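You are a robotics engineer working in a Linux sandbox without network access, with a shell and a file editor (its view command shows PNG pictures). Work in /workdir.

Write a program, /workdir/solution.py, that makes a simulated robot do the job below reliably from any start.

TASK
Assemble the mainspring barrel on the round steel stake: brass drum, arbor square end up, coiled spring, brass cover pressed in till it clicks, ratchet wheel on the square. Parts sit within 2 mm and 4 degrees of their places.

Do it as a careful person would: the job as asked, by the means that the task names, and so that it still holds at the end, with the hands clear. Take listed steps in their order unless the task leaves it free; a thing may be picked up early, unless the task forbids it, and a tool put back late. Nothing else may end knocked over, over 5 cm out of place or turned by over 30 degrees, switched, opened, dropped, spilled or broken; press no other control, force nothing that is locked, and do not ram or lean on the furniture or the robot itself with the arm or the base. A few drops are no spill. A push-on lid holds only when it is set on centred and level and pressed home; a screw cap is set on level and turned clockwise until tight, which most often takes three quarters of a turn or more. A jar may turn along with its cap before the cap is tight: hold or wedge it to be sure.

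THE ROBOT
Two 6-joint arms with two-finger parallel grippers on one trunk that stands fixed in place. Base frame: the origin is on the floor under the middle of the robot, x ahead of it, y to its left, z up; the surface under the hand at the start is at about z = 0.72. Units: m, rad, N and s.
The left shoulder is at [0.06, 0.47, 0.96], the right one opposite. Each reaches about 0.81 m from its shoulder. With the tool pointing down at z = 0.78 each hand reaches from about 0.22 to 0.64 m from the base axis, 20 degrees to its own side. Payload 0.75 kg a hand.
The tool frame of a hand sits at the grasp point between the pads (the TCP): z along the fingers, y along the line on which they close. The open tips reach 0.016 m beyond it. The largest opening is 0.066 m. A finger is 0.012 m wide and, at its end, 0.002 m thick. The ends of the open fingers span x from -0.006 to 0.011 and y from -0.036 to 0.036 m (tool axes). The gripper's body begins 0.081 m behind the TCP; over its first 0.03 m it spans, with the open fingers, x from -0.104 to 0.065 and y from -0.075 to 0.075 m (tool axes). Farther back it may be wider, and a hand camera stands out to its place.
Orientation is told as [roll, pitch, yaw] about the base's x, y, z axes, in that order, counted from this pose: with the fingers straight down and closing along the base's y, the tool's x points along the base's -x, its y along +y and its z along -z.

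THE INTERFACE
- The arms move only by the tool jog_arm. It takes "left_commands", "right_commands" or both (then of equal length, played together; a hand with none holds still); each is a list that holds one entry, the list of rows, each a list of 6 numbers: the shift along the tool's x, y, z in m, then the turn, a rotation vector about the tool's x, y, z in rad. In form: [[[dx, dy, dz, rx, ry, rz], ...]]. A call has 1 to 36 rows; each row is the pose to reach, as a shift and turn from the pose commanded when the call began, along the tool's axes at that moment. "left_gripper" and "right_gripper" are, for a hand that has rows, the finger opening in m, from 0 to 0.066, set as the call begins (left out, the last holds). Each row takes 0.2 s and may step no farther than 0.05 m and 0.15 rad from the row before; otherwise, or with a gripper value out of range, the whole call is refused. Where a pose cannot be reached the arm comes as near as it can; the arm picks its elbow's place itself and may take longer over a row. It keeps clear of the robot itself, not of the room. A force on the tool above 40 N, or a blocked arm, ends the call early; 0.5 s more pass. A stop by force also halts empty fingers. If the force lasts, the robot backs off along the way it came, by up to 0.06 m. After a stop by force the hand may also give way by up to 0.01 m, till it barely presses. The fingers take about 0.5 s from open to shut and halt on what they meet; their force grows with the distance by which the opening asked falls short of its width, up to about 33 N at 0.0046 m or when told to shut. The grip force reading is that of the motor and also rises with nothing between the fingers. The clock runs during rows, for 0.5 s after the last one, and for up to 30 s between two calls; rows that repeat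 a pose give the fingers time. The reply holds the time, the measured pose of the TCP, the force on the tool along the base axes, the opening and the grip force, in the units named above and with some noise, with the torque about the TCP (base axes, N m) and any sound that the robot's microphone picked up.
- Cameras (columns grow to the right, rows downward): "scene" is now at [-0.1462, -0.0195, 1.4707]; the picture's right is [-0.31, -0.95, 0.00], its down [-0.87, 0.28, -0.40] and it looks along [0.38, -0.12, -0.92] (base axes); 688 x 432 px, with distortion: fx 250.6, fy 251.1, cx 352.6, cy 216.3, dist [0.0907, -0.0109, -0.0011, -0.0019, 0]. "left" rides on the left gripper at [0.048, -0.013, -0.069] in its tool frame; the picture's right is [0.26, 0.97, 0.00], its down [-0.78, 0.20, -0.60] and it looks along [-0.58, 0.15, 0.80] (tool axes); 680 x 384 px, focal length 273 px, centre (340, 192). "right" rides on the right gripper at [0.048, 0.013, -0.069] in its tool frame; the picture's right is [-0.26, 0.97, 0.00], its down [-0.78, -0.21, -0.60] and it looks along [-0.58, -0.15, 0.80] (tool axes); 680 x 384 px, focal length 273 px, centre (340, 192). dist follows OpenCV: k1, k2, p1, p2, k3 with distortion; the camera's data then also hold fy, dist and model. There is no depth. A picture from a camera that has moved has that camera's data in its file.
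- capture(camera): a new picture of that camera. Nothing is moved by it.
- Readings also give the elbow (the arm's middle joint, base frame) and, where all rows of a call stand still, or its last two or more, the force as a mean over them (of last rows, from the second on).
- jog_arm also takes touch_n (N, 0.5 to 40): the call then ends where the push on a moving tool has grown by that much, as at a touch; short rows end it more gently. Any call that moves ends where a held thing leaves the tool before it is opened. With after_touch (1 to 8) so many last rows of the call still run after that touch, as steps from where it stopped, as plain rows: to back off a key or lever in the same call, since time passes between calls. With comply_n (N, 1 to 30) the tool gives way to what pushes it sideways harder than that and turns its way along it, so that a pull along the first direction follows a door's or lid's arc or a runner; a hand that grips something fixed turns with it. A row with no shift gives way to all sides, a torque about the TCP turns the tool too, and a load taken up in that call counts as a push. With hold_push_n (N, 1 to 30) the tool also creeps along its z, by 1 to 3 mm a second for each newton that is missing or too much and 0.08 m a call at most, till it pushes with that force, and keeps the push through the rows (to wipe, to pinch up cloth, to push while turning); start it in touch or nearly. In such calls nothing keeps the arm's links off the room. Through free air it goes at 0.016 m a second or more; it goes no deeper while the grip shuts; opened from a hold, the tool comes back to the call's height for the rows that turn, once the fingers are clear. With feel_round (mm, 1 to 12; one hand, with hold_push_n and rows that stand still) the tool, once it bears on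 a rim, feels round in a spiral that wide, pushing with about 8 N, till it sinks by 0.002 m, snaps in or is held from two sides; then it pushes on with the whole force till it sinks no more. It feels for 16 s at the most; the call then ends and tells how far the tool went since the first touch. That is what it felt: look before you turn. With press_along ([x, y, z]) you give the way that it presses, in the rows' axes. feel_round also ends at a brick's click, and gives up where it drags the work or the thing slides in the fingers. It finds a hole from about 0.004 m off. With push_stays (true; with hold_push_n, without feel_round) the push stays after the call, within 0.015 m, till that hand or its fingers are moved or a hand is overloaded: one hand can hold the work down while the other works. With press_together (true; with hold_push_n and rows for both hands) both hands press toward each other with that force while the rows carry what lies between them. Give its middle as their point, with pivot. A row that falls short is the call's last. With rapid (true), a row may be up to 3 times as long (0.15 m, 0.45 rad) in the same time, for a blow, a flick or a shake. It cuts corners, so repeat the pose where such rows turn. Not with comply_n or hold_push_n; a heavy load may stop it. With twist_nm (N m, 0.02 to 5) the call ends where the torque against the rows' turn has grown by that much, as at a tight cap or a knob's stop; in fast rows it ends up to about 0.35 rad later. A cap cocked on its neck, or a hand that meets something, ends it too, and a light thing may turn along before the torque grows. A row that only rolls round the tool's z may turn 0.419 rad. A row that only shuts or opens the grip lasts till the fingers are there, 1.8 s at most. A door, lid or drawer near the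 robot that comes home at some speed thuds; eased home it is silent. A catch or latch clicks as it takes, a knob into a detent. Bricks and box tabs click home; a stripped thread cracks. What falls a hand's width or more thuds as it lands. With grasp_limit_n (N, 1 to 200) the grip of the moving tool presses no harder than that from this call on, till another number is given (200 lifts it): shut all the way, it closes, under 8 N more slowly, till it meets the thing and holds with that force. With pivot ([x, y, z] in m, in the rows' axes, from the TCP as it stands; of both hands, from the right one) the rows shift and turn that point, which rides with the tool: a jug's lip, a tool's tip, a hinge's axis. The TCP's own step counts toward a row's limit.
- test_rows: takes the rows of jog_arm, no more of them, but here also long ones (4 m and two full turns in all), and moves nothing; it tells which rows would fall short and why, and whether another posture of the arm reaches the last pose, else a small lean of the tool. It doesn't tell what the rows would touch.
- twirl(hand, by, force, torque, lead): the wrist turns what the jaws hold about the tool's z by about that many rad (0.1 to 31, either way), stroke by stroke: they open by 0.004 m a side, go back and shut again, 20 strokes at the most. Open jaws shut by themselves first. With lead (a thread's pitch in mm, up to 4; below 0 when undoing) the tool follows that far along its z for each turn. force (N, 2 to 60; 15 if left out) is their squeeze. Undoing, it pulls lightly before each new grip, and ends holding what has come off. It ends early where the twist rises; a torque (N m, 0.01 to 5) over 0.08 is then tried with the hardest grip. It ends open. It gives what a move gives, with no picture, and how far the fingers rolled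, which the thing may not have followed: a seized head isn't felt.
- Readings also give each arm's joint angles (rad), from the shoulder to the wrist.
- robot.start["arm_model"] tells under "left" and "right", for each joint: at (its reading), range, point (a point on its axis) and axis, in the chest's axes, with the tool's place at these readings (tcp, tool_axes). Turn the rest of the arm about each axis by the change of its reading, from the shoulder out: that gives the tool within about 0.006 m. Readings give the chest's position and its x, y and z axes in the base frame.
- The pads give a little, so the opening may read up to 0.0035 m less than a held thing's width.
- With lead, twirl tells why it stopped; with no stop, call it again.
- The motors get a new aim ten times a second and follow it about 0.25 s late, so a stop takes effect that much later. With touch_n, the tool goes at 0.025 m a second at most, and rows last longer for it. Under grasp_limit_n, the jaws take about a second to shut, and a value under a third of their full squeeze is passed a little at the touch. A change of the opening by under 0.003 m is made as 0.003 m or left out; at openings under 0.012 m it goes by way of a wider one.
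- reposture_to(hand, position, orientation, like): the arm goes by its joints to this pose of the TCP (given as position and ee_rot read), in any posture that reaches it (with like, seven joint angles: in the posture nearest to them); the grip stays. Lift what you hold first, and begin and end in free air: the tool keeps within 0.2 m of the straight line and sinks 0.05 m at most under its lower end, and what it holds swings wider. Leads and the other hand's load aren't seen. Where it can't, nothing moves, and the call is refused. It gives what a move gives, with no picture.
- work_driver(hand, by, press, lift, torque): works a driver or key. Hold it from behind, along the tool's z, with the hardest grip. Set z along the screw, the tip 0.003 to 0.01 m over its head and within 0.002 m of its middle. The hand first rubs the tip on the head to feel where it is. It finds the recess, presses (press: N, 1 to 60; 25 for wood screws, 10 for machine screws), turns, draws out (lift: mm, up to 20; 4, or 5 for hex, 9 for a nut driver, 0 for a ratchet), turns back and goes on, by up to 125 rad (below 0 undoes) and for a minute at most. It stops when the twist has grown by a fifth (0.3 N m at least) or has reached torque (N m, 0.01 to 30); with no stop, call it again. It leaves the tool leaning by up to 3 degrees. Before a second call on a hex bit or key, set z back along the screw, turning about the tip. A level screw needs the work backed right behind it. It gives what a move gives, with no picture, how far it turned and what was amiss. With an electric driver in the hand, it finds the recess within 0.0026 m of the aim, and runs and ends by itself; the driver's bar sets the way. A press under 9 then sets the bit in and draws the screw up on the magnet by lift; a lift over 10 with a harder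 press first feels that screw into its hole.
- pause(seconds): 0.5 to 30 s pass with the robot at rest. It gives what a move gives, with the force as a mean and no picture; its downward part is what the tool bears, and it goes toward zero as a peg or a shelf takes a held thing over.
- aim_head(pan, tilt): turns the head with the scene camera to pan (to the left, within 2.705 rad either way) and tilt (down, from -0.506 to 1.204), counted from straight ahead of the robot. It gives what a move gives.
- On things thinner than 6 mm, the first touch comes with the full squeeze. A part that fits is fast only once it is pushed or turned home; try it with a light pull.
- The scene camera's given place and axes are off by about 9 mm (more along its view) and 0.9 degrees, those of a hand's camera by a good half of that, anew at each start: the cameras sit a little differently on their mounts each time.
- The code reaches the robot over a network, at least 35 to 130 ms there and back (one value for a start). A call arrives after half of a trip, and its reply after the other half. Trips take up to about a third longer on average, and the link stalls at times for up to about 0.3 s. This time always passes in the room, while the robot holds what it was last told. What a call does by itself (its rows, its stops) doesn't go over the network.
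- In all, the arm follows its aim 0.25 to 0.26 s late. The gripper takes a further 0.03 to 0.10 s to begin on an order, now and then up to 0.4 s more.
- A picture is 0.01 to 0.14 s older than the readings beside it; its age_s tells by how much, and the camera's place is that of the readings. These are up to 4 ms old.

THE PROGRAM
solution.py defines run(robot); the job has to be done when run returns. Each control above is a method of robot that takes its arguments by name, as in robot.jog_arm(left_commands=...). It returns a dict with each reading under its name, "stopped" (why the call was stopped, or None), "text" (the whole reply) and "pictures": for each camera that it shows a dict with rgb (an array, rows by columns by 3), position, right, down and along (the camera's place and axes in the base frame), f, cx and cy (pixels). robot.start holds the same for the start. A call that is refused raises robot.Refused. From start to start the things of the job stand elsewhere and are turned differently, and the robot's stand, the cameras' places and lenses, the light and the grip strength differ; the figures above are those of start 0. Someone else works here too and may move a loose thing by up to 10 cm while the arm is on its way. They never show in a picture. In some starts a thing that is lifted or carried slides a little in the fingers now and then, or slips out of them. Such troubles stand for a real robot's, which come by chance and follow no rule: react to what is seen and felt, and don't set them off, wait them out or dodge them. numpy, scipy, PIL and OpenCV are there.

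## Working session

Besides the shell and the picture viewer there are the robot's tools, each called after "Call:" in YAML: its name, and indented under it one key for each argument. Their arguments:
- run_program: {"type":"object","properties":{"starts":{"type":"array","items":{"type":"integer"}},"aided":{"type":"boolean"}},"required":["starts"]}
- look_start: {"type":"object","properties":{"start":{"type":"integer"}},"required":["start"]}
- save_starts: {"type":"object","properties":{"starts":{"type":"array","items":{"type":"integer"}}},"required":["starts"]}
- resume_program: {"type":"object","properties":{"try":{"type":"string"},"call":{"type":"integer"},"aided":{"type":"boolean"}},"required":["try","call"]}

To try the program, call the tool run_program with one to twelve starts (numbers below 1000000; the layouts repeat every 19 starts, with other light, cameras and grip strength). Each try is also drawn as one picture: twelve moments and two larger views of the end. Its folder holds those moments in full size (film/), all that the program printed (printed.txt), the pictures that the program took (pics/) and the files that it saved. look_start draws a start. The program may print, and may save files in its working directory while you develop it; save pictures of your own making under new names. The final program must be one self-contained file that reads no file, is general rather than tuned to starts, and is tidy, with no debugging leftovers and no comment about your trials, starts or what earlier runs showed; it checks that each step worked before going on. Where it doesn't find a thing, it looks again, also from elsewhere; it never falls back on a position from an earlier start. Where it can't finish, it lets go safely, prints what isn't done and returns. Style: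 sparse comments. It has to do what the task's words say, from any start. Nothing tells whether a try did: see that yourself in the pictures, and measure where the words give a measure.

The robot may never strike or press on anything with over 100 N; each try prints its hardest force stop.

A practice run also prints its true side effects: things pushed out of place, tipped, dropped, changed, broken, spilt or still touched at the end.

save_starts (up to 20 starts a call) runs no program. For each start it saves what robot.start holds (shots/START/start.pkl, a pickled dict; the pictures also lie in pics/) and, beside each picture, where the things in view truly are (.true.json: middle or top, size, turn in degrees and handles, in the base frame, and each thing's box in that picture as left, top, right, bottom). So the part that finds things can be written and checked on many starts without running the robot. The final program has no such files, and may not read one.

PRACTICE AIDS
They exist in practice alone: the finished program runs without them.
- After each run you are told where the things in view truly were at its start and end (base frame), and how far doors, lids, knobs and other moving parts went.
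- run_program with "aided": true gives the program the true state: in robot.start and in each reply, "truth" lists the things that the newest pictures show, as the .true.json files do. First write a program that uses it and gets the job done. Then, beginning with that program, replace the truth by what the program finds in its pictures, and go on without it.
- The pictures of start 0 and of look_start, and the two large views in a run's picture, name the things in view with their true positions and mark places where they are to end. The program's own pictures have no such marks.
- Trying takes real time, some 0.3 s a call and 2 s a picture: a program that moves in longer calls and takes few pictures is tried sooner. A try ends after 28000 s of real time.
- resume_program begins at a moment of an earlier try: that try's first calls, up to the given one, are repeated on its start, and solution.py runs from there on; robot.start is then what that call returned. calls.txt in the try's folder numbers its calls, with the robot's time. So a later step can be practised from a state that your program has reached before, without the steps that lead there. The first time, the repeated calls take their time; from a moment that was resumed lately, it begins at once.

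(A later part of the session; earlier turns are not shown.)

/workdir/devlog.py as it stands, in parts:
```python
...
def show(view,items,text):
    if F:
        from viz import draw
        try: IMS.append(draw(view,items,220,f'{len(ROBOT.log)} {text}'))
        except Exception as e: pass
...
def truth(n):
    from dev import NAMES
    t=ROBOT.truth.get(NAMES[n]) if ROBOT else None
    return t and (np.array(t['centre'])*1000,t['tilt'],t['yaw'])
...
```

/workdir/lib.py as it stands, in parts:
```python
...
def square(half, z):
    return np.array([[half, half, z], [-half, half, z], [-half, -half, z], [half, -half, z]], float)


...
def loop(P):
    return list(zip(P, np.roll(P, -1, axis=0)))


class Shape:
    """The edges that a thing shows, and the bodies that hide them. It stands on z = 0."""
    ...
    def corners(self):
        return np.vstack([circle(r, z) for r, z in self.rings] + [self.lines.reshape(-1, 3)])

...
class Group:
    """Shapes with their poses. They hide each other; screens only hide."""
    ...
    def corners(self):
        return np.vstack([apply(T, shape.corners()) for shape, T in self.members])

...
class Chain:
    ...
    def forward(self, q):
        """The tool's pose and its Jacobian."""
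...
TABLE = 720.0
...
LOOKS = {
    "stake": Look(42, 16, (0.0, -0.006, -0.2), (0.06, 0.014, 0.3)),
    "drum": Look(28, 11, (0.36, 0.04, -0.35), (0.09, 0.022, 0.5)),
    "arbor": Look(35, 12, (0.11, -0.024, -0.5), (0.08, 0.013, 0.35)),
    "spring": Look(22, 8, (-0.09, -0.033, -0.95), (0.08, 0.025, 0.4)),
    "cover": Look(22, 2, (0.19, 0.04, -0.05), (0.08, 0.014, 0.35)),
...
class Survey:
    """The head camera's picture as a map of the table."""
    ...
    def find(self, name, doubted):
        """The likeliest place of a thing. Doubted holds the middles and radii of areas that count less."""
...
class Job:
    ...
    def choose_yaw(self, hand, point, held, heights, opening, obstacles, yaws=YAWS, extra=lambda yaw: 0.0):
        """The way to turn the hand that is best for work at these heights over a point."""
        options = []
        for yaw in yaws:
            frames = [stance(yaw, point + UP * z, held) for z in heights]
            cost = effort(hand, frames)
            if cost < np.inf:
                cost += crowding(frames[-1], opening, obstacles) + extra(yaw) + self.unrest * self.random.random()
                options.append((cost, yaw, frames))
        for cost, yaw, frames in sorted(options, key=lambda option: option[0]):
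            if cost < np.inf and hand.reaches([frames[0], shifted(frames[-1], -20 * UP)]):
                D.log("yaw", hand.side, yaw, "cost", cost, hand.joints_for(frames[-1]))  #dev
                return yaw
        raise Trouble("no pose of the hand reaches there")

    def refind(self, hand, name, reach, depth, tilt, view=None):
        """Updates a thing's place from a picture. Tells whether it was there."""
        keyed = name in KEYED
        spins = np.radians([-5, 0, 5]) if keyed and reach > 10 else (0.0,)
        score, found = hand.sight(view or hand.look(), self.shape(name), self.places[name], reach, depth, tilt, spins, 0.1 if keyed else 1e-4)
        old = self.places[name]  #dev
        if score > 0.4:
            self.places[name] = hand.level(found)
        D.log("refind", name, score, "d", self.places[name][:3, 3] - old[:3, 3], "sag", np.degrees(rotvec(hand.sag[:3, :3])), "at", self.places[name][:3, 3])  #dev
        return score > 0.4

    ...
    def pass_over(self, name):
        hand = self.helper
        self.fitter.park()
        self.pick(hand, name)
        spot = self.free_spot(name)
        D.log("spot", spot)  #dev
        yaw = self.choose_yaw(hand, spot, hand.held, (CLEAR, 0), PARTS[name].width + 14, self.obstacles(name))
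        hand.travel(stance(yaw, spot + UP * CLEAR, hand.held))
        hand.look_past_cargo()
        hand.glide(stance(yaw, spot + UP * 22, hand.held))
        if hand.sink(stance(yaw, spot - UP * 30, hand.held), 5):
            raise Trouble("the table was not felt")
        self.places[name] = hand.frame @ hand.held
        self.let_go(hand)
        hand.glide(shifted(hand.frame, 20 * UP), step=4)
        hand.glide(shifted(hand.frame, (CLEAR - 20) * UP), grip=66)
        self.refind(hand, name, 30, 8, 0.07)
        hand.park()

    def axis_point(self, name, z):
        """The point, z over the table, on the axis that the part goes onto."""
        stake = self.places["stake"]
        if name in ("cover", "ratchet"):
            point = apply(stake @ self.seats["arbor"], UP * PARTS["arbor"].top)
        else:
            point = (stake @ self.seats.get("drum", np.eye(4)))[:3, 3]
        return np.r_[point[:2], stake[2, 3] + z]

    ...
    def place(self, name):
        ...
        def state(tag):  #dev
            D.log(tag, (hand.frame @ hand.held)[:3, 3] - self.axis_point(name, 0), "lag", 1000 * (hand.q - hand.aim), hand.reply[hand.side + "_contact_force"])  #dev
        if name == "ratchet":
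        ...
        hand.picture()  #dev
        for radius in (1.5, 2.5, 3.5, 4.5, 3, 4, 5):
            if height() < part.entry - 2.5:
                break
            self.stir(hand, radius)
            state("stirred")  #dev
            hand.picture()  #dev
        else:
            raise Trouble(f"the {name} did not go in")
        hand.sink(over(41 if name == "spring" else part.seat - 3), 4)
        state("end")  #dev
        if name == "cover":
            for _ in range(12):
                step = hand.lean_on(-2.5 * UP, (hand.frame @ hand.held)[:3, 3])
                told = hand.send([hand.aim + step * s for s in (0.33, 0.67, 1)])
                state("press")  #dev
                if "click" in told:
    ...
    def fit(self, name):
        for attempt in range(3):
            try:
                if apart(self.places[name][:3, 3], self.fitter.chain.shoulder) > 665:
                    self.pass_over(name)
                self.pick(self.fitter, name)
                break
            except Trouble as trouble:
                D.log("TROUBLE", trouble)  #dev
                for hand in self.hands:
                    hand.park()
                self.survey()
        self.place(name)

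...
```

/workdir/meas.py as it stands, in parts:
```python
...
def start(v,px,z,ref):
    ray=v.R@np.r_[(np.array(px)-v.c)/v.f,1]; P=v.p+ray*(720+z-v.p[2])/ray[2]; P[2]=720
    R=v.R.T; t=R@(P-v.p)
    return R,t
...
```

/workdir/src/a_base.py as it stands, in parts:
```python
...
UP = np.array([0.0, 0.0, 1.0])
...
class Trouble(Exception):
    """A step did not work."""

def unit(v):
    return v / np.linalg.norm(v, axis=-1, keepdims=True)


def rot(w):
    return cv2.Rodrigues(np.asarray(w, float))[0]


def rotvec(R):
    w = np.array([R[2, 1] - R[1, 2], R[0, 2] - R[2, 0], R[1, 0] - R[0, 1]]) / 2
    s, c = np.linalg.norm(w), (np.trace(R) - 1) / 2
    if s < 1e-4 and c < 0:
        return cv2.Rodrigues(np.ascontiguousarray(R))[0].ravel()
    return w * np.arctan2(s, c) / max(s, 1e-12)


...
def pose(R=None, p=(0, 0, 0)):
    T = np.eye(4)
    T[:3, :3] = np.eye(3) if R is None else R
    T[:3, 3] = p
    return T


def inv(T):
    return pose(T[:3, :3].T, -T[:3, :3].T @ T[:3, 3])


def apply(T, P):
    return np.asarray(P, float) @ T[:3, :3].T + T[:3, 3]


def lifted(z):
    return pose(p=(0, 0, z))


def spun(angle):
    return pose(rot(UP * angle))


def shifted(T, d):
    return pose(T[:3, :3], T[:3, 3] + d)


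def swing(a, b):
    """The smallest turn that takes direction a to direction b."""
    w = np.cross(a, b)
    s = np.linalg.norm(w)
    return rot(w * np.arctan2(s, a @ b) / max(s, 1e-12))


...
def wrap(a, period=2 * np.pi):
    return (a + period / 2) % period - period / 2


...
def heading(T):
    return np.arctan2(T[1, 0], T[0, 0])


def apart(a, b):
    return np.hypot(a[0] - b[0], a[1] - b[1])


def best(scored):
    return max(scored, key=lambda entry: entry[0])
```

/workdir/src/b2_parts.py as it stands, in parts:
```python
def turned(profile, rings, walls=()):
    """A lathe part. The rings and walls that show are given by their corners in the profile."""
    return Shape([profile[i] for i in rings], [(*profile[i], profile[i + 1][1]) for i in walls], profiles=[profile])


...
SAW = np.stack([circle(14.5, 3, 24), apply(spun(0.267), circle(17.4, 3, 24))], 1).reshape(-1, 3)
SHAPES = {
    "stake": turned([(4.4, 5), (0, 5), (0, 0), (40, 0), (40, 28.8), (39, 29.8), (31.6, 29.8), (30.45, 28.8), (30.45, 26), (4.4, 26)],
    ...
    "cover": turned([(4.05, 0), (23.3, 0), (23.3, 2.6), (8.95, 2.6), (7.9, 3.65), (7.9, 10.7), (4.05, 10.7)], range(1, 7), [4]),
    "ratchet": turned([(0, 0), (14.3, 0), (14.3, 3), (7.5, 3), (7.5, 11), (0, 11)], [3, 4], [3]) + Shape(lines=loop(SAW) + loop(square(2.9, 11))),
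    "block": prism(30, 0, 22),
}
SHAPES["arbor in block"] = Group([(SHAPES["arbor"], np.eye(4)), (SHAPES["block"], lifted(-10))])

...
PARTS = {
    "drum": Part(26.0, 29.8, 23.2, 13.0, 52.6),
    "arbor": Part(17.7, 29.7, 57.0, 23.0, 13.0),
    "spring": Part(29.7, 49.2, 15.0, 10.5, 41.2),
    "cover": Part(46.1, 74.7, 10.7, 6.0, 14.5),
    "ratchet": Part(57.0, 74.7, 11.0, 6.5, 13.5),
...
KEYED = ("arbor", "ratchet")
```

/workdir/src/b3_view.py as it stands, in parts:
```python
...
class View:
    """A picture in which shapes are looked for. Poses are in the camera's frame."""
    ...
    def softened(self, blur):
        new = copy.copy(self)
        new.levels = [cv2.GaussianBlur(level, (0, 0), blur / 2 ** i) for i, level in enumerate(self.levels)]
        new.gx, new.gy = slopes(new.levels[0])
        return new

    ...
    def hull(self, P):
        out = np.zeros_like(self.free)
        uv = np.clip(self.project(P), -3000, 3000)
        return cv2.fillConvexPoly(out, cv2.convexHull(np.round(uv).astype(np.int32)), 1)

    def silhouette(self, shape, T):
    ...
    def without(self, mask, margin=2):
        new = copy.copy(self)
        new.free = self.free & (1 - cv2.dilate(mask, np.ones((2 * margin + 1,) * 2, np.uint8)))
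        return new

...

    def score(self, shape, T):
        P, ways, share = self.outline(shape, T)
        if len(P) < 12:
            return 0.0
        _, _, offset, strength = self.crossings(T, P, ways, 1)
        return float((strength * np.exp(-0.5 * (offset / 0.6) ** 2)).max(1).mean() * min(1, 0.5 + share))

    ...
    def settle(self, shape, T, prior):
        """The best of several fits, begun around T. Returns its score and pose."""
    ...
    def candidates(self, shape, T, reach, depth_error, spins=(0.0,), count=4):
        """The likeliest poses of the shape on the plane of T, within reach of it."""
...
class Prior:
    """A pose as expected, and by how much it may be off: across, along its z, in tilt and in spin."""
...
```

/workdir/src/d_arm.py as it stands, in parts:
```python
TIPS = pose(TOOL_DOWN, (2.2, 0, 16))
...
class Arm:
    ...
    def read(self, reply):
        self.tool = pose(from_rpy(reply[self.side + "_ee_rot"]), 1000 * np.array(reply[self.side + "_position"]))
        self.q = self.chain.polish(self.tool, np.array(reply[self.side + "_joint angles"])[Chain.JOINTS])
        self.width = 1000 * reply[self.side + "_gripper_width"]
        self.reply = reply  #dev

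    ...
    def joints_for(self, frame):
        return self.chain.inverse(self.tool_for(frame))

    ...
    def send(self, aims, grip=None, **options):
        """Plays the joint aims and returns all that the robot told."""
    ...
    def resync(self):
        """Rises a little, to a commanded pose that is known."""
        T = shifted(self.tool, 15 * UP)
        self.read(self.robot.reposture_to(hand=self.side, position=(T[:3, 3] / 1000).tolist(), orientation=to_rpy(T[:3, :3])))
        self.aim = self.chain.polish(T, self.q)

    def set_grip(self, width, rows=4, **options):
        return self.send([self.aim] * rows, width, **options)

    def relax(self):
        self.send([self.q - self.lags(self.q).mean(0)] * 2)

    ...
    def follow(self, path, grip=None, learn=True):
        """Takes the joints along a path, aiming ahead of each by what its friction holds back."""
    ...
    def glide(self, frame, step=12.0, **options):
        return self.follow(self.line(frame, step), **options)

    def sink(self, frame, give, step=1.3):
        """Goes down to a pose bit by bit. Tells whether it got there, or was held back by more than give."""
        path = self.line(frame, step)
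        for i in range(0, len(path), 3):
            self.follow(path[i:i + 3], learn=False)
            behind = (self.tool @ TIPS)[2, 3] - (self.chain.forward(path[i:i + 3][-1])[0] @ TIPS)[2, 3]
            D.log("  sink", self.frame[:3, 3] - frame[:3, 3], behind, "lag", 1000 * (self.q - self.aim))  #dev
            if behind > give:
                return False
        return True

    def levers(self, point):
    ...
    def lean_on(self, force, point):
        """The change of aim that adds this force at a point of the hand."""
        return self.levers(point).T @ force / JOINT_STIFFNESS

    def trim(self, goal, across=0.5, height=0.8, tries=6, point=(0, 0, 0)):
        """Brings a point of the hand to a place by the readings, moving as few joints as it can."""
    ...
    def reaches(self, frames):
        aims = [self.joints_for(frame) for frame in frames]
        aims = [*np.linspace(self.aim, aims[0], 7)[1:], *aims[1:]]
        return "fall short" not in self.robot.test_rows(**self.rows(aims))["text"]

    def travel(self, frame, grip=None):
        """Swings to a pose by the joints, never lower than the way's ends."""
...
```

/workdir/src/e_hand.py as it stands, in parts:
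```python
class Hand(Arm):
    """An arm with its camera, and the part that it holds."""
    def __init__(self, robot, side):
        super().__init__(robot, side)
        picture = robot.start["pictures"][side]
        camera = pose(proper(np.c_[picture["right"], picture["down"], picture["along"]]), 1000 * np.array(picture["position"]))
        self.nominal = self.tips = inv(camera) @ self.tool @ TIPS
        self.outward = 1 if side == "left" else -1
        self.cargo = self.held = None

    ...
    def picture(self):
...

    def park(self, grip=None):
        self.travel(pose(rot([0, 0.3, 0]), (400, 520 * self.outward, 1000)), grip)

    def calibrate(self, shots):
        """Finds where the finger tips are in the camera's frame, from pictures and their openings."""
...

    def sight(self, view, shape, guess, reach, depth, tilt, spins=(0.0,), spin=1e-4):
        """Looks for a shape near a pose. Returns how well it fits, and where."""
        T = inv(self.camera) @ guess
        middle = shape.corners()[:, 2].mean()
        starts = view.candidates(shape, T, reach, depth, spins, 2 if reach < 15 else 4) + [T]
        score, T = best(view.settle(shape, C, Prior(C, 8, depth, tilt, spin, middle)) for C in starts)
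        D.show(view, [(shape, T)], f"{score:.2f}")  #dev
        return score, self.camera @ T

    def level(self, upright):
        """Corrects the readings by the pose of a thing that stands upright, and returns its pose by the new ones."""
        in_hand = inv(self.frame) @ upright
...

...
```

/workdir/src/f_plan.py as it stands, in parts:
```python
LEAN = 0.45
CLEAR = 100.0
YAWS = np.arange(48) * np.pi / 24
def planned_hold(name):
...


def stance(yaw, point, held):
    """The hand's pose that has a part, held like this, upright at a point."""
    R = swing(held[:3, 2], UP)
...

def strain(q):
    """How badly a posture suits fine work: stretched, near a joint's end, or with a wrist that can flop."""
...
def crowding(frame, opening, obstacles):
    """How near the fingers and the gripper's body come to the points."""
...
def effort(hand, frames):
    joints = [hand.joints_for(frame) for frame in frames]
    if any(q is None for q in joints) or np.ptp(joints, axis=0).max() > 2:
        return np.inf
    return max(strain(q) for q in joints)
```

View /workdir/tmp/m.png

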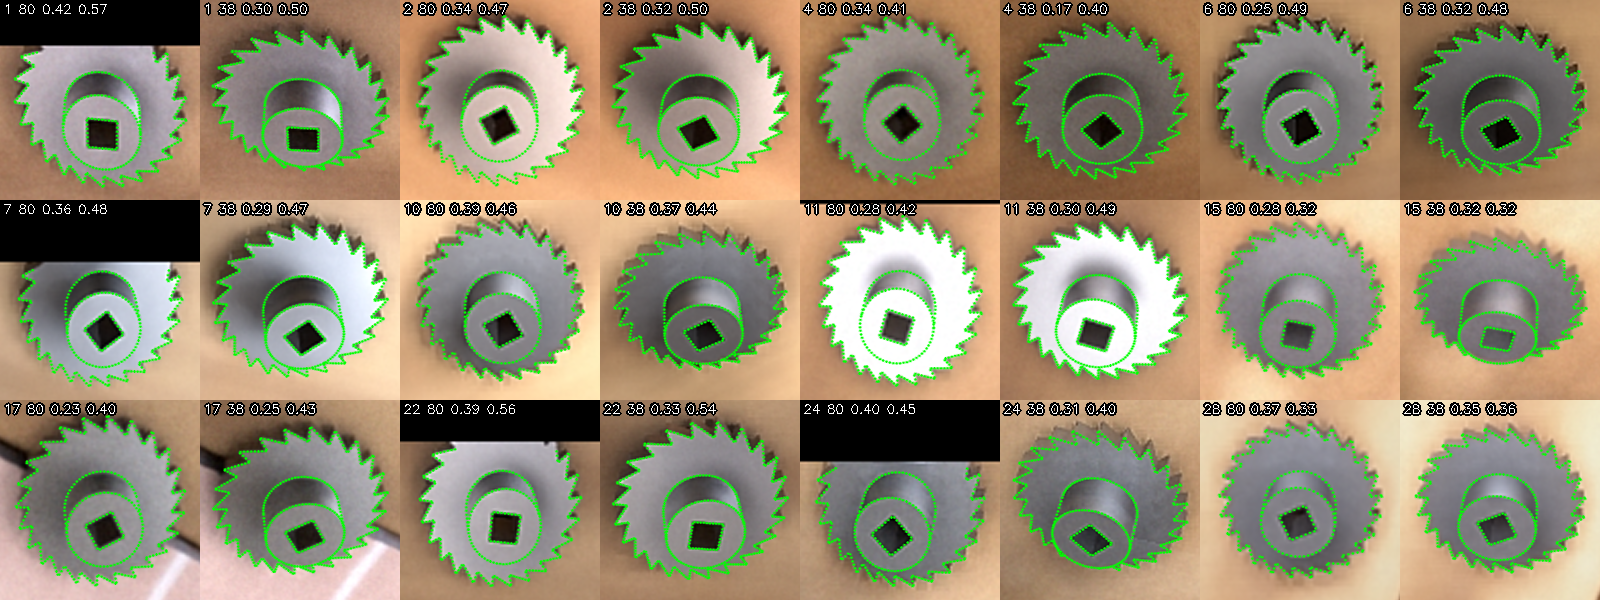

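```bash
cd /workdir; python3 - <<'E'
s=open('src/b2_parts.py').read()
s=s.replace('''SHAPES = {''','''SQUARE_HOLE = Shape(lines=loop(square(2.9, 11)))
TOOTHLESS = turned([(3.2, 0), (15.5, 0), (15.5, 3), (7.5, 3), (7.5, 11), (3.2, 11)], range(2, 6), [3])
SHAPES = {''')
s=s.replace('+ Shape(lines=loop(SAW) + loop(square(2.9, 11))),','+ Shape(lines=loop(SAW)) + SQUARE_HOLE,')
open('src/b2_parts.py','w').write(s)
s=open('src/b3_view.py').read()
s=s.replace('''    def score(self, shape, T):
        P, ways, share = self.outline(shape, T)''','''    def score(self, shape, T):
        P, ways, share = self.outline(shape, T)''').replace('min(1, 0.5 + share))','min(1, 0.7 + share))')
s+='''

def recognise(view, name, shape, T, reach, depth, tilt):
    """Looks for a thing near a pose in the camera's frame. Returns the fit, over 1 where it is good, and the pose."""
    middle, wide = shape.corners()[:, 2].mean(), reach > 20
    if name == "spring":
        view = view.softened(1.0)
    spins = np.arange(12) * np.pi / 24 if wide and name == "arbor" else (0.0,)
    starts = view.candidates(TOOTHLESS if name == "ratchet" else shape, T, reach, depth, spins, 4 if wide else 2) + [T]
    if name == "ratchet" and wide:
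        starts = [view.settle(TOOTHLESS, C, Prior(C, 8, depth, tilt, height=middle))[1] for C in starts]
        starts = [C @ spun(k * np.pi / 36) for C in starts for k in range(3)]
    score, T = best(view.settle(shape, C, Prior(C, 8, depth, tilt, 0.1 if name in KEYED else 1e-4, middle)) for C in starts)
    if name == "ratchet":
        T = best((view.score(SQUARE_HOLE, U), U) for U in (T @ spun(k * np.pi / 12) for k in range(-2, 4)))[1]
    D.show(view, [(shape, T)], f"{name} {score:.2f}")  #dev
    return score / {"ratchet": 0.25, "spring": 0.33}.get(name, 0.36), T
'''
open('src/b3_view.py','w').write(s)
s=open('src/e_hand.py').read()
s=s[:s.index('    def sight(')]+'''    def level(self, T):
        """Corrects the readings by a thing that stands upright at this pose in the camera's frame."""
        self.sag = self.sag @ pose(swing((inv(self.tips) @ T)[:3, 2], self.frame[2, :3]))

    def holds(self):
        return self.cargo is not None and abs(self.width - PARTS[self.cargo].width) < 3.5

    def grip(self, name, place):
        self.set_grip(0, 6)
        held = inv(self.frame) @ place
        self.cargo, self.held = name, shifted(held, [0, -apply(held, UP * PARTS[name].grasp)[1], 0])
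        D.log("gripped", self.width, inv(held)[:3, 3], self.reply[self.side + "_finger_force"])  #dev
        if not self.holds():
            raise Trouble(f"the {name} was not gripped")

    def let_go(self):
        self.relax()
        self.set_grip(self.width + (8 if self.cargo == "arbor" else 14))
        self.cargo = self.held = None

    def rise(self, z):
        """Straight up, slowly at first, till the tips or what they hold are at this height."""
        for most, step in ((18, 3), (np.inf, 10)):
            short = z - (self.frame @ self.held if self.cargo else self.frame)[2, 3]
            if short > 3:
                self.glide(shifted(self.frame, UP * min(short, most)), step)

    def look_past_cargo(self):
        """Finds how the part sits in the fingers now, and returns the rest of the picture."""
        view = self.look()
        if self.cargo is None:
            return view
        shape = SHAPES[self.cargo]
        fit, T = recognise(view, self.cargo, shape, self.tips @ self.held, 4, 3, 0.04)
        D.log("held", self.cargo, fit, inv(inv(self.tips) @ T)[:3, 3], "tilt", np.degrees(np.arcsin((inv(self.tips) @ T)[:2, 2])), "spin", np.degrees(heading(inv(self.tips) @ T)), "w", self.width)  #dev
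        if fit < 1 or not self.holds():
            raise Trouble(f"the {self.cargo} does not sit well in the fingers")
        self.held = inv(self.tips) @ T
        return view.without(view.silhouette(TOOTHED if self.cargo == "ratchet" else shape, T))
'''
s=s.replace('TOOTHED if self.cargo == "ratchet" else shape, T))','shape, T) | view.hull(apply(T, SAW)) * (self.cargo == "ratchet"))')
open('src/e_hand.py','w').write(s)
s=open('src/d_arm.py').read()
s=s.replace('''        for i in range(0, len(path), 3):
            self.follow(path[i:i + 3], learn=False)
            behind = (self.tool @ TIPS)[2, 3] - (self.chain.forward(path[i:i + 3][-1])[0] @ TIPS)[2, 3]
            D.log("  sink", self.frame[:3, 3] - frame[:3, 3], behind, "lag", 1000 * (self.q - self.aim))  #dev
            if behind > give:
                return False
        return True
''','''        while path:
            self.follow(path[:3], learn=False)
            behind = [self.frame[2, 3] - (self.chain.forward(q)[0] @ TIPS)[2, 3] for q in path]
            D.log("  sink", self.frame[:3, 3] - frame[:3, 3], behind[:3][-1], "lag", 1000 * (self.q - self.aim))  #dev
            if behind[:3][-1] > give:
                return False
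            path = [q for q, gap in zip(path[3:], behind[3:]) if gap > 0]
        return True
''')
open('src/d_arm.py','w').write(s)
E
cat > src/h_job.py <<'E'
class Job:
    """Keeps where the things are, and takes the parts to the stake one by one."""

    def __init__(self, robot):
        self.robot = robot
        self.hands = self.fitter, self.helper = [Hand(robot, side) for side in ("left", "right")]
        self.places = {}
        self.seats = {"stake": np.eye(4)}
        self.doubted = {name: [] for name in LOOKS}
        self.survey_error = np.zeros(3)
        self.stake_yaw = None
        self.random = np.random.default_rng(0)
        self.setbacks = 0

    # Finding things

    def survey(self, names):
        for hand in self.hands:
            hand.park()
        self.robot.aim_head(pan=0.25 * np.sin(2.0 * self.setbacks), tilt=0.95)
        table = Survey(self.robot.capture(camera="scene")["pictures"]["scene"])
        for name in names:
            others = [(T[:3, 3], 25 + 0.5 * LOOKS[n].radius) for n, T in self.places.items() if n != name and n in LOOKS]
            spot = table.find(name, [(p - self.survey_error, r) for p, r in self.doubted[name] + others])
            self.places[name] = pose(p=spot + self.survey_error + UP * 10 * (name == "arbor"))
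            D.log("survey", name, self.places[name][:3, 3], table.peak, D.truth(name))  #dev

    def shape(self, name):
        if name == "stake":
            return Group([(SHAPES[n], T) for n, T in self.seats.items()])
        return SHAPES["arbor in block" if name == "arbor" else name]

    def obstacles(self, without):
        return np.vstack([apply(T, self.shape(n).corners()) for n, T in self.places.items() if n != without])

    def refind(self, hand, view, name, reach, depth, tilt, least=1.0):
        """Updates a thing's place from a picture. Tells whether it was there."""
        if name == "spring":
            tilt = 0.002
        fit, T = recognise(view, name, self.shape(name), inv(hand.camera) @ self.places[name], reach, depth, tilt)
        taken = any(apart(apply(hand.camera, T[:3, 3]), U[:3, 3]) < 25 for n, U in self.places.items() if n != name and reach > 60)
        old = self.places[name]  #dev
        if fit > least and not taken:
            hand.level(T)
            self.places[name] = hand.camera @ T
        D.log("refind", name, fit, "d", self.places[name][:3, 3] - old[:3, 3], "sag", np.degrees(rotvec(hand.sag[:3, :3])), "at", self.places[name][:3, 3])  #dev
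        return fit > least and not taken

    def seek(self, hand, view, name):
        if not (self.refind(hand, view, name, 45, 10, 0.07) or self.refind(hand, view, name, 130, 10, 0.07, least=1.45)):
            self.doubted[name].append((self.places[name][:3, 3], 35))
            raise Lost(name)

    def inspect(self):
        """Looks at the stake from just beside its axis. Returns the fit and the pose on the stake of each part."""
        hand = self.fitter
        for _ in range(4):
            spot = self.places["stake"][:3, 3]
            if self.stake_yaw is None:
                self.stake_yaw = self.choose_yaw(hand, spot, planned_hold("drum"), (CLEAR, 20), self.obstacles("stake"))
            held = hand.held if hand.cargo else planned_hold("cover")
            aside = rot(UP * self.stake_yaw) @ [0.8, -0.6 * hand.outward, 0] * (15 + LOOKS[hand.cargo].radius if hand.cargo else 20)
            hand.travel(stance(self.stake_yaw, spot + aside + UP * CLEAR, held), None if hand.cargo else 66)
            view = hand.look_past_cargo()
            self.seek(hand, view, "stake")
            if apart(spot, self.places["stake"][:3, 3]) < 15:
                break
            self.stake_yaw = None
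        found = {name: self.fit_on_stake(view, name) for name in self.seats}
        for name, (fit, T) in found.items():
            found[name] = fit, inv(found["stake"][1]) @ T if name != "stake" else T
        self.places["stake"] = hand.camera @ found.pop("stake")[1]
        for name, (fit, S) in found.items():
            D.log("  seat", name, fit, S[:3, 3], "tilt", np.degrees(S[:2, 2]), "spin", np.degrees(heading(self.places["stake"] @ S)), D.truth(name))  #dev
            if fit > 1 and name != "spring" and apart(S[:3, 3], (0, 0)) < 2:
                self.seats[name] = pose(S[:3, :3], np.r_[S[:2, 3], PARTS[name].seat])
        D.show(view, [(self.shape("stake"), inv(hand.camera) @ self.places["stake"])], "stack")  #dev
        return found

    def fit_on_stake(self, view, name):
        screens = [(SHAPES[n], inv(self.seats[name]) @ T) for n, T in self.seats.items() if n != name]
        T = inv(self.fitter.camera) @ self.places["stake"] @ self.seats[name]
        spin = 0.1 if name in KEYED else 1e-4
        prior = Prior(T, 0.2, 0.1, 0.04, spin, 12) if name == "arbor" else Prior(T, 1, 0.2 if name == "stake" else 2, 5e-4, spin)
        score, T = (view.softened(1.0) if name == "spring" else view).settle(Group([(SHAPES[name], np.eye(4))], screens), T, prior)
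        return score / 0.28, T

    def take_bearings(self):
        """Finds the stake, and from two sights of it how the fitting hand is turned against its readings."""
        hand, guess = self.fitter, self.places["stake"][:3, 3]
        self.inspect()
        error = (self.places["stake"][:3, 3] - guess) * [1, 1, 0]
        if np.linalg.norm(error) < 45:
            self.survey_error = self.survey_error + error
            self.places.update({n: shifted(T, error) for n, T in self.places.items() if n != "stake"})
        sights = []
        for way in (-1, 1):
            hand.glide(stance(self.stake_yaw, self.places["stake"][:3, 3] + UP * CLEAR + way * 25 * hand.frame[:3, 1], planned_hold("cover")))
            if self.refind(hand, hand.look(), "stake", 12, 3, 0.002):
                sights.append(complex(*(hand.frame - self.places["stake"])[:2, 3]))
                sights.append(complex(*hand.frame[:2, 3]))
        if len(sights) == 4:
            turn = np.angle((sights[3] - sights[1]) / (sights[2] - sights[0]))
            hand.sag = hand.sag @ pose(rot(hand.frame[2, :3] * turn))
            D.log("yaw error", np.degrees(turn))  #dev

    # Fetching

    def choose_yaw(self, hand, point, held, heights, obstacles, opening=66, yaws=YAWS, extra=lambda yaw: 0.0):
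        """The way to turn the hand that is best for work at these heights over a point."""
        options = []
        for yaw in yaws:
            frames = [stance(yaw, point + UP * z, held) for z in heights]
            cost = effort(hand, frames)
            if cost < np.inf:
                cost += crowding(frames[-1], opening, obstacles) + extra(yaw) + 0.3 * self.setbacks * self.random.random()
                options.append((cost, yaw, frames))
        for cost, yaw, frames in sorted(options, key=lambda option: option[0]):
            if cost < np.inf and hand.reaches([frames[0], shifted(frames[-1], -20 * UP)]):
                D.log("yaw", hand.side, yaw, "cost", cost, hand.joints_for(frames[-1]))  #dev
                return yaw
        raise Trouble("no pose of the hand reaches there")

    def square_cost(self, yaw):
        """The strain at the stake with the ratchet wheel turned to the arbor's square, if it is picked up at this yaw."""
        stake = self.places["stake"]
        yaw += heading(stake @ self.seats["arbor"]) - heading(self.places["ratchet"])
        return min(effort(self.fitter, [stance(yaw + k * np.pi / 2, stake[:3, 3] + UP * 70, planned_hold("ratchet"))]) for k in range(4))

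    def grasp(self, hand, name):
        part, held = PARTS[name], planned_hold(name)
        opening = min(66, part.width + 18)
        extra = self.square_cost if name == "ratchet" and hand is self.fitter else lambda yaw: 0.0

        def over(z):
            return stance(yaw, self.places[name][:3, 3] + UP * z, held)

        for look in range(4):
            high = TABLE + CLEAR + 10 - part.grasp - self.places[name][2, 3]
            yaw = self.choose_yaw(hand, self.places[name][:3, 3], held, (high, 0), self.obstacles(name), opening, extra=extra)
            if look and abs(wrap(yaw - heading(hand.frame))) < 0.3 and apart(hand.frame[:3, 3], over(0)[:3, 3]) < 30:
                break
            hand.travel(over(high), grip=66)
            self.seek(hand, hand.look(), name)
        hand.glide(over(part.top + 12 - part.grasp))
        if not self.refind(hand, hand.look(), name, 12, 4, 0.02):
            raise Lost(name)
        hand.glide(over(3), step=4, grip=opening)
        self.refind(hand, hand.look(), name, 4, 2, 0.02)
        hand.trim(over(0)[:3, 3], 1.0, 1.0)
        hand.grip(name, self.places[name])

    def pick(self, hand, name):
        self.grasp(hand, name)
        if name == "arbor":
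            self.places["block"] = self.places[name] @ lifted(-10)
        hand.rise(TABLE + CLEAR)
        hand.look_past_cargo()

    def free_spot(self, name):
        """A bare spot among the things, which both hands reach."""
        outline = cv2.convexHull(np.array([T[:2, 3] for T in self.places.values()], np.float32))
        obstacles = self.obstacles(name)
        options = []
        for x, y in np.mgrid[200:700:10, -300:300:10].reshape(2, -1).T.astype(float):
            faults = [70 - apart(obstacles.T, (x, y)).min(), -cv2.pointPolygonTest(outline, (x, y), True) - 15,
                      apart(self.fitter.chain.shoulder, (x, y)) - 590, apart(self.helper.chain.shoulder, (x, y)) - 620]
            options.append((-np.maximum(faults, 0) @ [3, 3, 1, 1], np.array([x, y, self.places[name][2, 3]])))
        return best(options)[1]

    def put_down(self, hand):
        name = hand.cargo
        spot = self.free_spot(name)
        D.log("spot", spot)  #dev
        yaw = self.choose_yaw(hand, spot, hand.held, (CLEAR, 0), self.obstacles(name), PARTS[name].width + 14)
        hand.travel(stance(yaw, spot + UP * CLEAR, hand.held))
        hand.glide(stance(yaw, spot + UP * 22, hand.held))
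        if hand.sink(stance(yaw, spot - UP * 35, hand.held), 5):
            raise Trouble("the table was not felt")
        self.places[name] = hand.frame @ hand.held
        hand.let_go()
        hand.rise(TABLE + CLEAR)

    def fetch(self, name):
        far, near = (apart(self.places[name][:3, 3], hand.chain.shoulder) for hand in (self.fitter, self.helper))
        if far > max(660, near):
            self.fitter.park()
            if not self.helper.cargo:
                self.pick(self.helper, name)
            self.put_down(self.helper)
        self.helper.park()
        self.pick(self.fitter, name)

    # Fitting

    def axis_point(self, name, z):
        """The point, z over the table, on the axis that the part goes onto."""
        stake = self.places["stake"]
        if name in ("cover", "ratchet"):
            point = apply(stake @ self.seats["arbor"], UP * PARTS["arbor"].top)
        else:
            point = (stake @ self.seats.get("drum", np.eye(4)))[:3, 3]
        return np.r_[point[:2], stake[2, 3] + z]

    def over_axis(self, z):
        """The fitting hand's pose that has its part on the axis, z over the table."""
        hand = self.fitter
        frame = stance(self.stake_yaw, self.axis_point(hand.cargo, z), hand.held)
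        if hand.cargo == "ratchet":
            turn = wrap(heading(self.places["stake"] @ self.seats["arbor"]) - heading(frame @ hand.held), np.pi / 2)
            frame = stance(self.stake_yaw + turn, self.axis_point(hand.cargo, z), hand.held)
        return frame

    def height(self):
        return (self.fitter.frame @ self.fitter.held - self.places["stake"])[2, 3]

    def state(self, tag):  #dev
        hand = self.fitter  #dev
        D.log(tag, (hand.frame @ hand.held)[:3, 3] - self.axis_point(hand.cargo, 0), "lag", 1000 * (hand.q - hand.aim), hand.reply[hand.side + "_contact_force"])  #dev

    def line_up(self, z, across, height):
        hand = self.fitter
        hand.glide(self.over_axis(z + 3), step=4)
        if not self.refind(hand, hand.look_past_cargo(), "stake", 6, 1, 5e-4, least=0.8):
            raise Trouble("the stake was not seen past the part")
        hand.trim(self.axis_point(hand.cargo, z), across, height, 8, hand.held[:3, 3])

    def stir(self, force):
        hand = self.fitter
        point = (hand.frame @ hand.held)[:3, 3]
        sizes = [min(force, 0.4 * i, 0.6 * (34 - i)) for i in range(35)]
        hand.send([hand.aim + hand.lean_on(rot(UP * 0.6 * i)[0] * size, point) * [1, 0, 0, 1, 1, 0] for i, size in enumerate(sizes)])

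    def enter(self, name):
        hand, part = self.fitter, PARTS[name]
        if name == "ratchet":
            yaws = heading(self.over_axis(CLEAR)) + np.arange(4) * np.pi / 2
            self.stake_yaw = self.choose_yaw(hand, self.axis_point(name, 0), hand.held, (CLEAR, part.seat), self.obstacles(name), 30, yaws)
        self.inspect()
        if name == "spring":
            self.line_up(PARTS["cover"].entry + 5, 1.5, 3)
        elif part.entry < 70:
            hand.glide(self.over_axis(CLEAR - 20))
        self.line_up(part.entry + 2.5, 0.5, 1.2)
        hand.picture()  #dev
        hand.sink(self.over_axis(part.entry - 7), 4)
        self.state("down")  #dev
        for force in (1.5, 2.5, 3.5, 4.5, 3, 4, 5):
            if self.height() < part.entry - (5 if name == "spring" else 2.5):
                return
            hand.picture()  #dev
            self.stir(force)
            self.state("stirred")  #dev
        raise Trouble(f"the {name} did not go in")

    def press(self):
        hand = self.fitter
        for _ in range(11):
            step = hand.lean_on(-2.5 * UP, (hand.frame @ hand.held)[:3, 3])
            told = hand.send([hand.aim + step * s for s in (0.33, 0.67, 1)])
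            self.state("press")  #dev
            if "snap" in told or "click" in told:
                return
        raise Trouble("the cover did not click")

    def seat(self, name):
        hand, part = self.fitter, PARTS[name]
        hand.sink(self.over_axis(41 if name == "spring" else part.seat - 3), 4)
        self.state("end")  #dev
        if name == "cover":
            self.press()
        self.seats[name] = spun(heading(inv(self.places["stake"]) @ hand.frame @ hand.held)) @ lifted(part.seat)
        del self.places[name]
        hand.let_go()
        hand.rise(TABLE + CLEAR)
        self.inspect()

    def recover(self, trouble):
        D.log("TROUBLE", repr(trouble))  #dev
        print("trouble:", trouble)  #dev
        self.setbacks += 1
        for hand in self.hands:
            if hand.cargo and not hand.holds():
                self.places[hand.cargo] = pose(p=np.r_[(hand.frame @ hand.held)[:2, 3], TABLE])
                hand.let_go()
            hand.rise(TABLE + CLEAR)
        if isinstance(trouble, Lost):
            self.survey([trouble.name])

    def persist(self, step, *args):
        self.setbacks = 0
        while True:
            try:
                return step(*args)
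            except Trouble as trouble:
                if self.setbacks > 3:
                    raise
                self.recover(trouble)

    def fit(self, name):
        if not self.fitter.cargo:
            self.fetch(name)
        self.enter(name)
        self.seat(name)

    def assemble(self):
        for hand in self.hands:
            shots = [(View(self.robot.start["pictures"][hand.side]), hand.width)]
            hand.resync()
            hand.park(grip=40)
            shots.append((hand.picture(), hand.width))
            hand.set_grip(66)
            hand.calibrate(shots + [(hand.picture(), hand.width)])
        self.survey(LOOKS)
        self.fitter, self.helper = sorted(self.hands, key=lambda hand: apart(hand.chain.shoulder, self.places["stake"][:3, 3]))
        self.persist(self.take_bearings)
        for name in PARTS:
            D.log("=====", name)  #dev
            self.persist(self.fit, name)
        self.fitter.park()
E
python3 - <<'E'
s=open('/workdir/src/a_base.py').read()
s=s.replace('''def unit(v)''','''class Lost(Trouble):
    def __init__(self, name):
        super().__init__(f"the {name} was not found")
        self.name = name


def unit(v)''')
open('/workdir/src/a_base.py','w').write(s)
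s=open('/workdir/src/e_hand.py').read()
s=s.replace('''        self.travel(pose(rot([0, 0.3, 0]), (400, 520 * self.outward, 1000)), grip)''','''        aside = pose(rot([0, 0.3, 0]), (400, 520 * self.outward, 1000))
        if np.linalg.norm((aside - self.frame)[:3, 3]) > 40:
            self.travel(aside, grip)''')
open('/workdir/src/e_hand.py','w').write(s)
s=open('/workdir/src/f_plan.py').read()
s=s.replace('CLEAR = 100.0','CLEAR = 92.0').replace("return max(strain(q) for q in joints)","return max(strain(q) for q in joints) + 0.05 * np.abs(joints[0] - hand.q).sum()")
open('/workdir/src/f_plan.py','w').write(s)
s=open('/workdir/src/h_job.py').read()
s=s.replace('''        for name, (fit, T) in found.items():
            found[name] = fit, inv(found["stake"][1]) @ T if name != "stake" else T
        self.places["stake"] = hand.camera @ found.pop("stake")[1]
''','''        stake = found.pop("stake")[1]
        found = {name: (fit, inv(stake) @ T) for name, (fit, T) in found.items()}
        self.places["stake"] = hand.camera @ stake
''')
open('/workdir/src/h_job.py','w').write(s)
E
python3 build.py; python3 -c "import lib"; cat > lg.sh <<'E'
#!/bin/bash
# lg.sh run [from-pattern] : condensed log
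grep -v "  trim \[\|  sink" /workdir/runs/$1/log.txt | sed -n "/${2:-.}/,\$p" | grep -v "^ *File\|^    \|Traceback\|^$" | cut -c1-${3:-170}
E
chmod +x lg.sh
```

```text
(no output)
```

Call:
run_program:
  starts: [16,0]
  aided: true

```text
start 16: the program ran to its end; ended at 64 s after 46 calls; force stops 0; side effects: wb drum is still touched; picture: runs/013_start16/film.png
truly, at the start (base frame, m): toothed barrel drum middle [0.447, 0.207, 0.731], turned -78.0 degrees; barrel arbor middle [0.345, 0.265, 0.758], turned -108.0 degrees; coiled mainspring middle [0.283, 0.043, 0.727], turned 12.0 degrees; ratchet wheel middle [0.384, -0.061, 0.726], turned -52.0 degrees; barrel cover middle [0.329, 0.142, 0.725], turned 80.0 degrees; round steel stake middle [0.42, 0.1, 0.735], turned -90.0 degrees; steel parts tray middle [0.56, 0.325, 0.729], turned 92.0 degrees; arbor block middle [0.345, 0.265, 0.731], turned -108.0 degrees; solder reel middle [0.545, 0.205, 0.732], turned 90.0 degrees; socket switch middle [0.578, 0.084, 0.751], turned to -12.0 degrees (shut -12.0, open 12.0); soldering iron rest middle [0.67, 0.23, 0.736], turned 90.0 degrees; lighter button middle [0.687, -0.062, 0.725], slid to -0.0 (shut 0.0, open 0.004); orange lighter middle [0.723, -0.064, 0.725], turned -174.0 degrees
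truly, at the end (base frame, m): toothed barrel drum middle [0.471, 0.271, 0.821], turned -76.0 degrees; barrel arbor middle [0.345, 0.265, 0.758], turned -108.0 degrees; coiled mainspring middle [0.283, 0.043, 0.727], turned 12.0 degrees; ratchet wheel middle [0.384, -0.061, 0.726], turned -52.0 degrees; barrel cover middle [0.329, 0.142, 0.725], turned 80.0 degrees; solder reel middle [0.545, 0.205, 0.732], turned 90.0 degrees; steel parts tray middle [0.56, 0.325, 0.729], turned 92.0 degrees; arbor block middle [0.345, 0.265, 0.731], turned -108.0 degrees; round steel stake middle [0.42, 0.1, 0.735], turned -90.0 degrees; soldering iron rest middle [0.67, 0.23, 0.736], turned 90.0 degrees; socket switch middle [0.578, 0.084, 0.751], turned to -12.0 degrees (shut -12.0, open 12.0); tub lid middle [0.538, -0.625, 0.756], turned 90.0 degrees; black screw tub middle [0.538, -0.625, 0.739], turned 90.0 degrees; orange lighter middle [0.723, -0.064, 0.725], turned -174.0 degrees; stacked circuit board middle [0.721, -0.68, 0.746], turned 90.0 degrees
truly, parts that move: socket switch turns from -12 (shut) to 12 (open) degrees: -12 at the start, -12 to -12 on the way, -12 at the end; lighter button slides from 0 (shut) to 4 (open) mm: -0 at the start, -0 to -0 on the way, -0 at the end
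trouble: the drum was not found
trouble: a pose is out of reach
trouble: a pose is out of reach
trouble: a pose is out of reach
EXC Trouble('a pose is out of reach')

start 0: the program ran to its end; ended at 355 s after 226 calls; force stops 0; side effects: none; picture: runs/013_start0/film.png
truly, at the start (base frame, m): toothed barrel drum middle [0.315, 0.176, 0.731], turned 76.0 degrees; barrel arbor middle [0.405, 0.2, 0.758], turned -85.0 degrees; coiled mainspring middle [0.44, 0.11, 0.727], turned 66.0 degrees; ratchet wheel middle [0.32, -0.096, 0.726], turned 10.0 degrees; barrel cover middle [0.33, -0.326, 0.725], turned 128.0 degrees; arbor block middle [0.405, 0.2, 0.731], turned -85.0 degrees; round steel stake middle [0.42, 0.0, 0.735], turned -90.0 degrees; solder reel middle [0.545, 0.105, 0.732], turned 90.0 degrees; socket switch middle [0.578, -0.016, 0.751], turned to -12.0 degrees (shut -12.0, open 12.0); steel parts tray middle [0.56, 0.225, 0.729], turned 92.0 degrees; soldering iron rest middle [0.67, 0.13, 0.736], turned 90.0 degrees; lighter button middle [0.687, -0.162, 0.725], slid to -0.0 (shut 0.0, open 0.004)
truly, at the end (base frame, m): toothed barrel drum middle [0.419, 0.0, 0.757], turned 66.0 degrees; barrel arbor middle [0.321, -0.025, 0.748], turned -47.0 degrees; coiled mainspring middle [0.44, 0.11, 0.727], turned 66.0 degrees; ratchet wheel middle [0.32, -0.096, 0.726], turned 10.0 degrees; barrel cover middle [0.33, -0.326, 0.725], turned 128.0 degrees; arbor block middle [0.405, 0.199, 0.731], turned -85.0 degrees; steel parts tray middle [0.56, 0.225, 0.729], turned 92.0 degrees; solder reel middle [0.545, 0.105, 0.732], turned 90.0 degrees; round steel stake middle [0.42, 0.0, 0.735], turned -90.0 degrees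; socket switch middle [0.578, -0.016, 0.751], turned to -12.0 degrees (shut -12.0, open 12.0); soldering iron rest middle [0.67, 0.13, 0.736], turned 90.0 degrees; tub lid middle [0.538, -0.725, 0.756], turned 90.0 degrees; black screw tub middle [0.538, -0.725, 0.739], turned 90.0 degrees
truly, parts that move: socket switch turns from -12 (shut) to 12 (open) degrees: -12 at the start, -12 to -12 on the way, -12 at the end; lighter button slides from 0 (shut) to 4 (open) mm: -0 at the start, -0 to -0 on the way, -0 at the end
trouble: the drum was not found
trouble: the arbor was not found
trouble: the arbor was not gripped
trouble: the arbor was not gripped
trouble: the arbor was not gripped
EXC Trouble('the arbor was not gripped')
```

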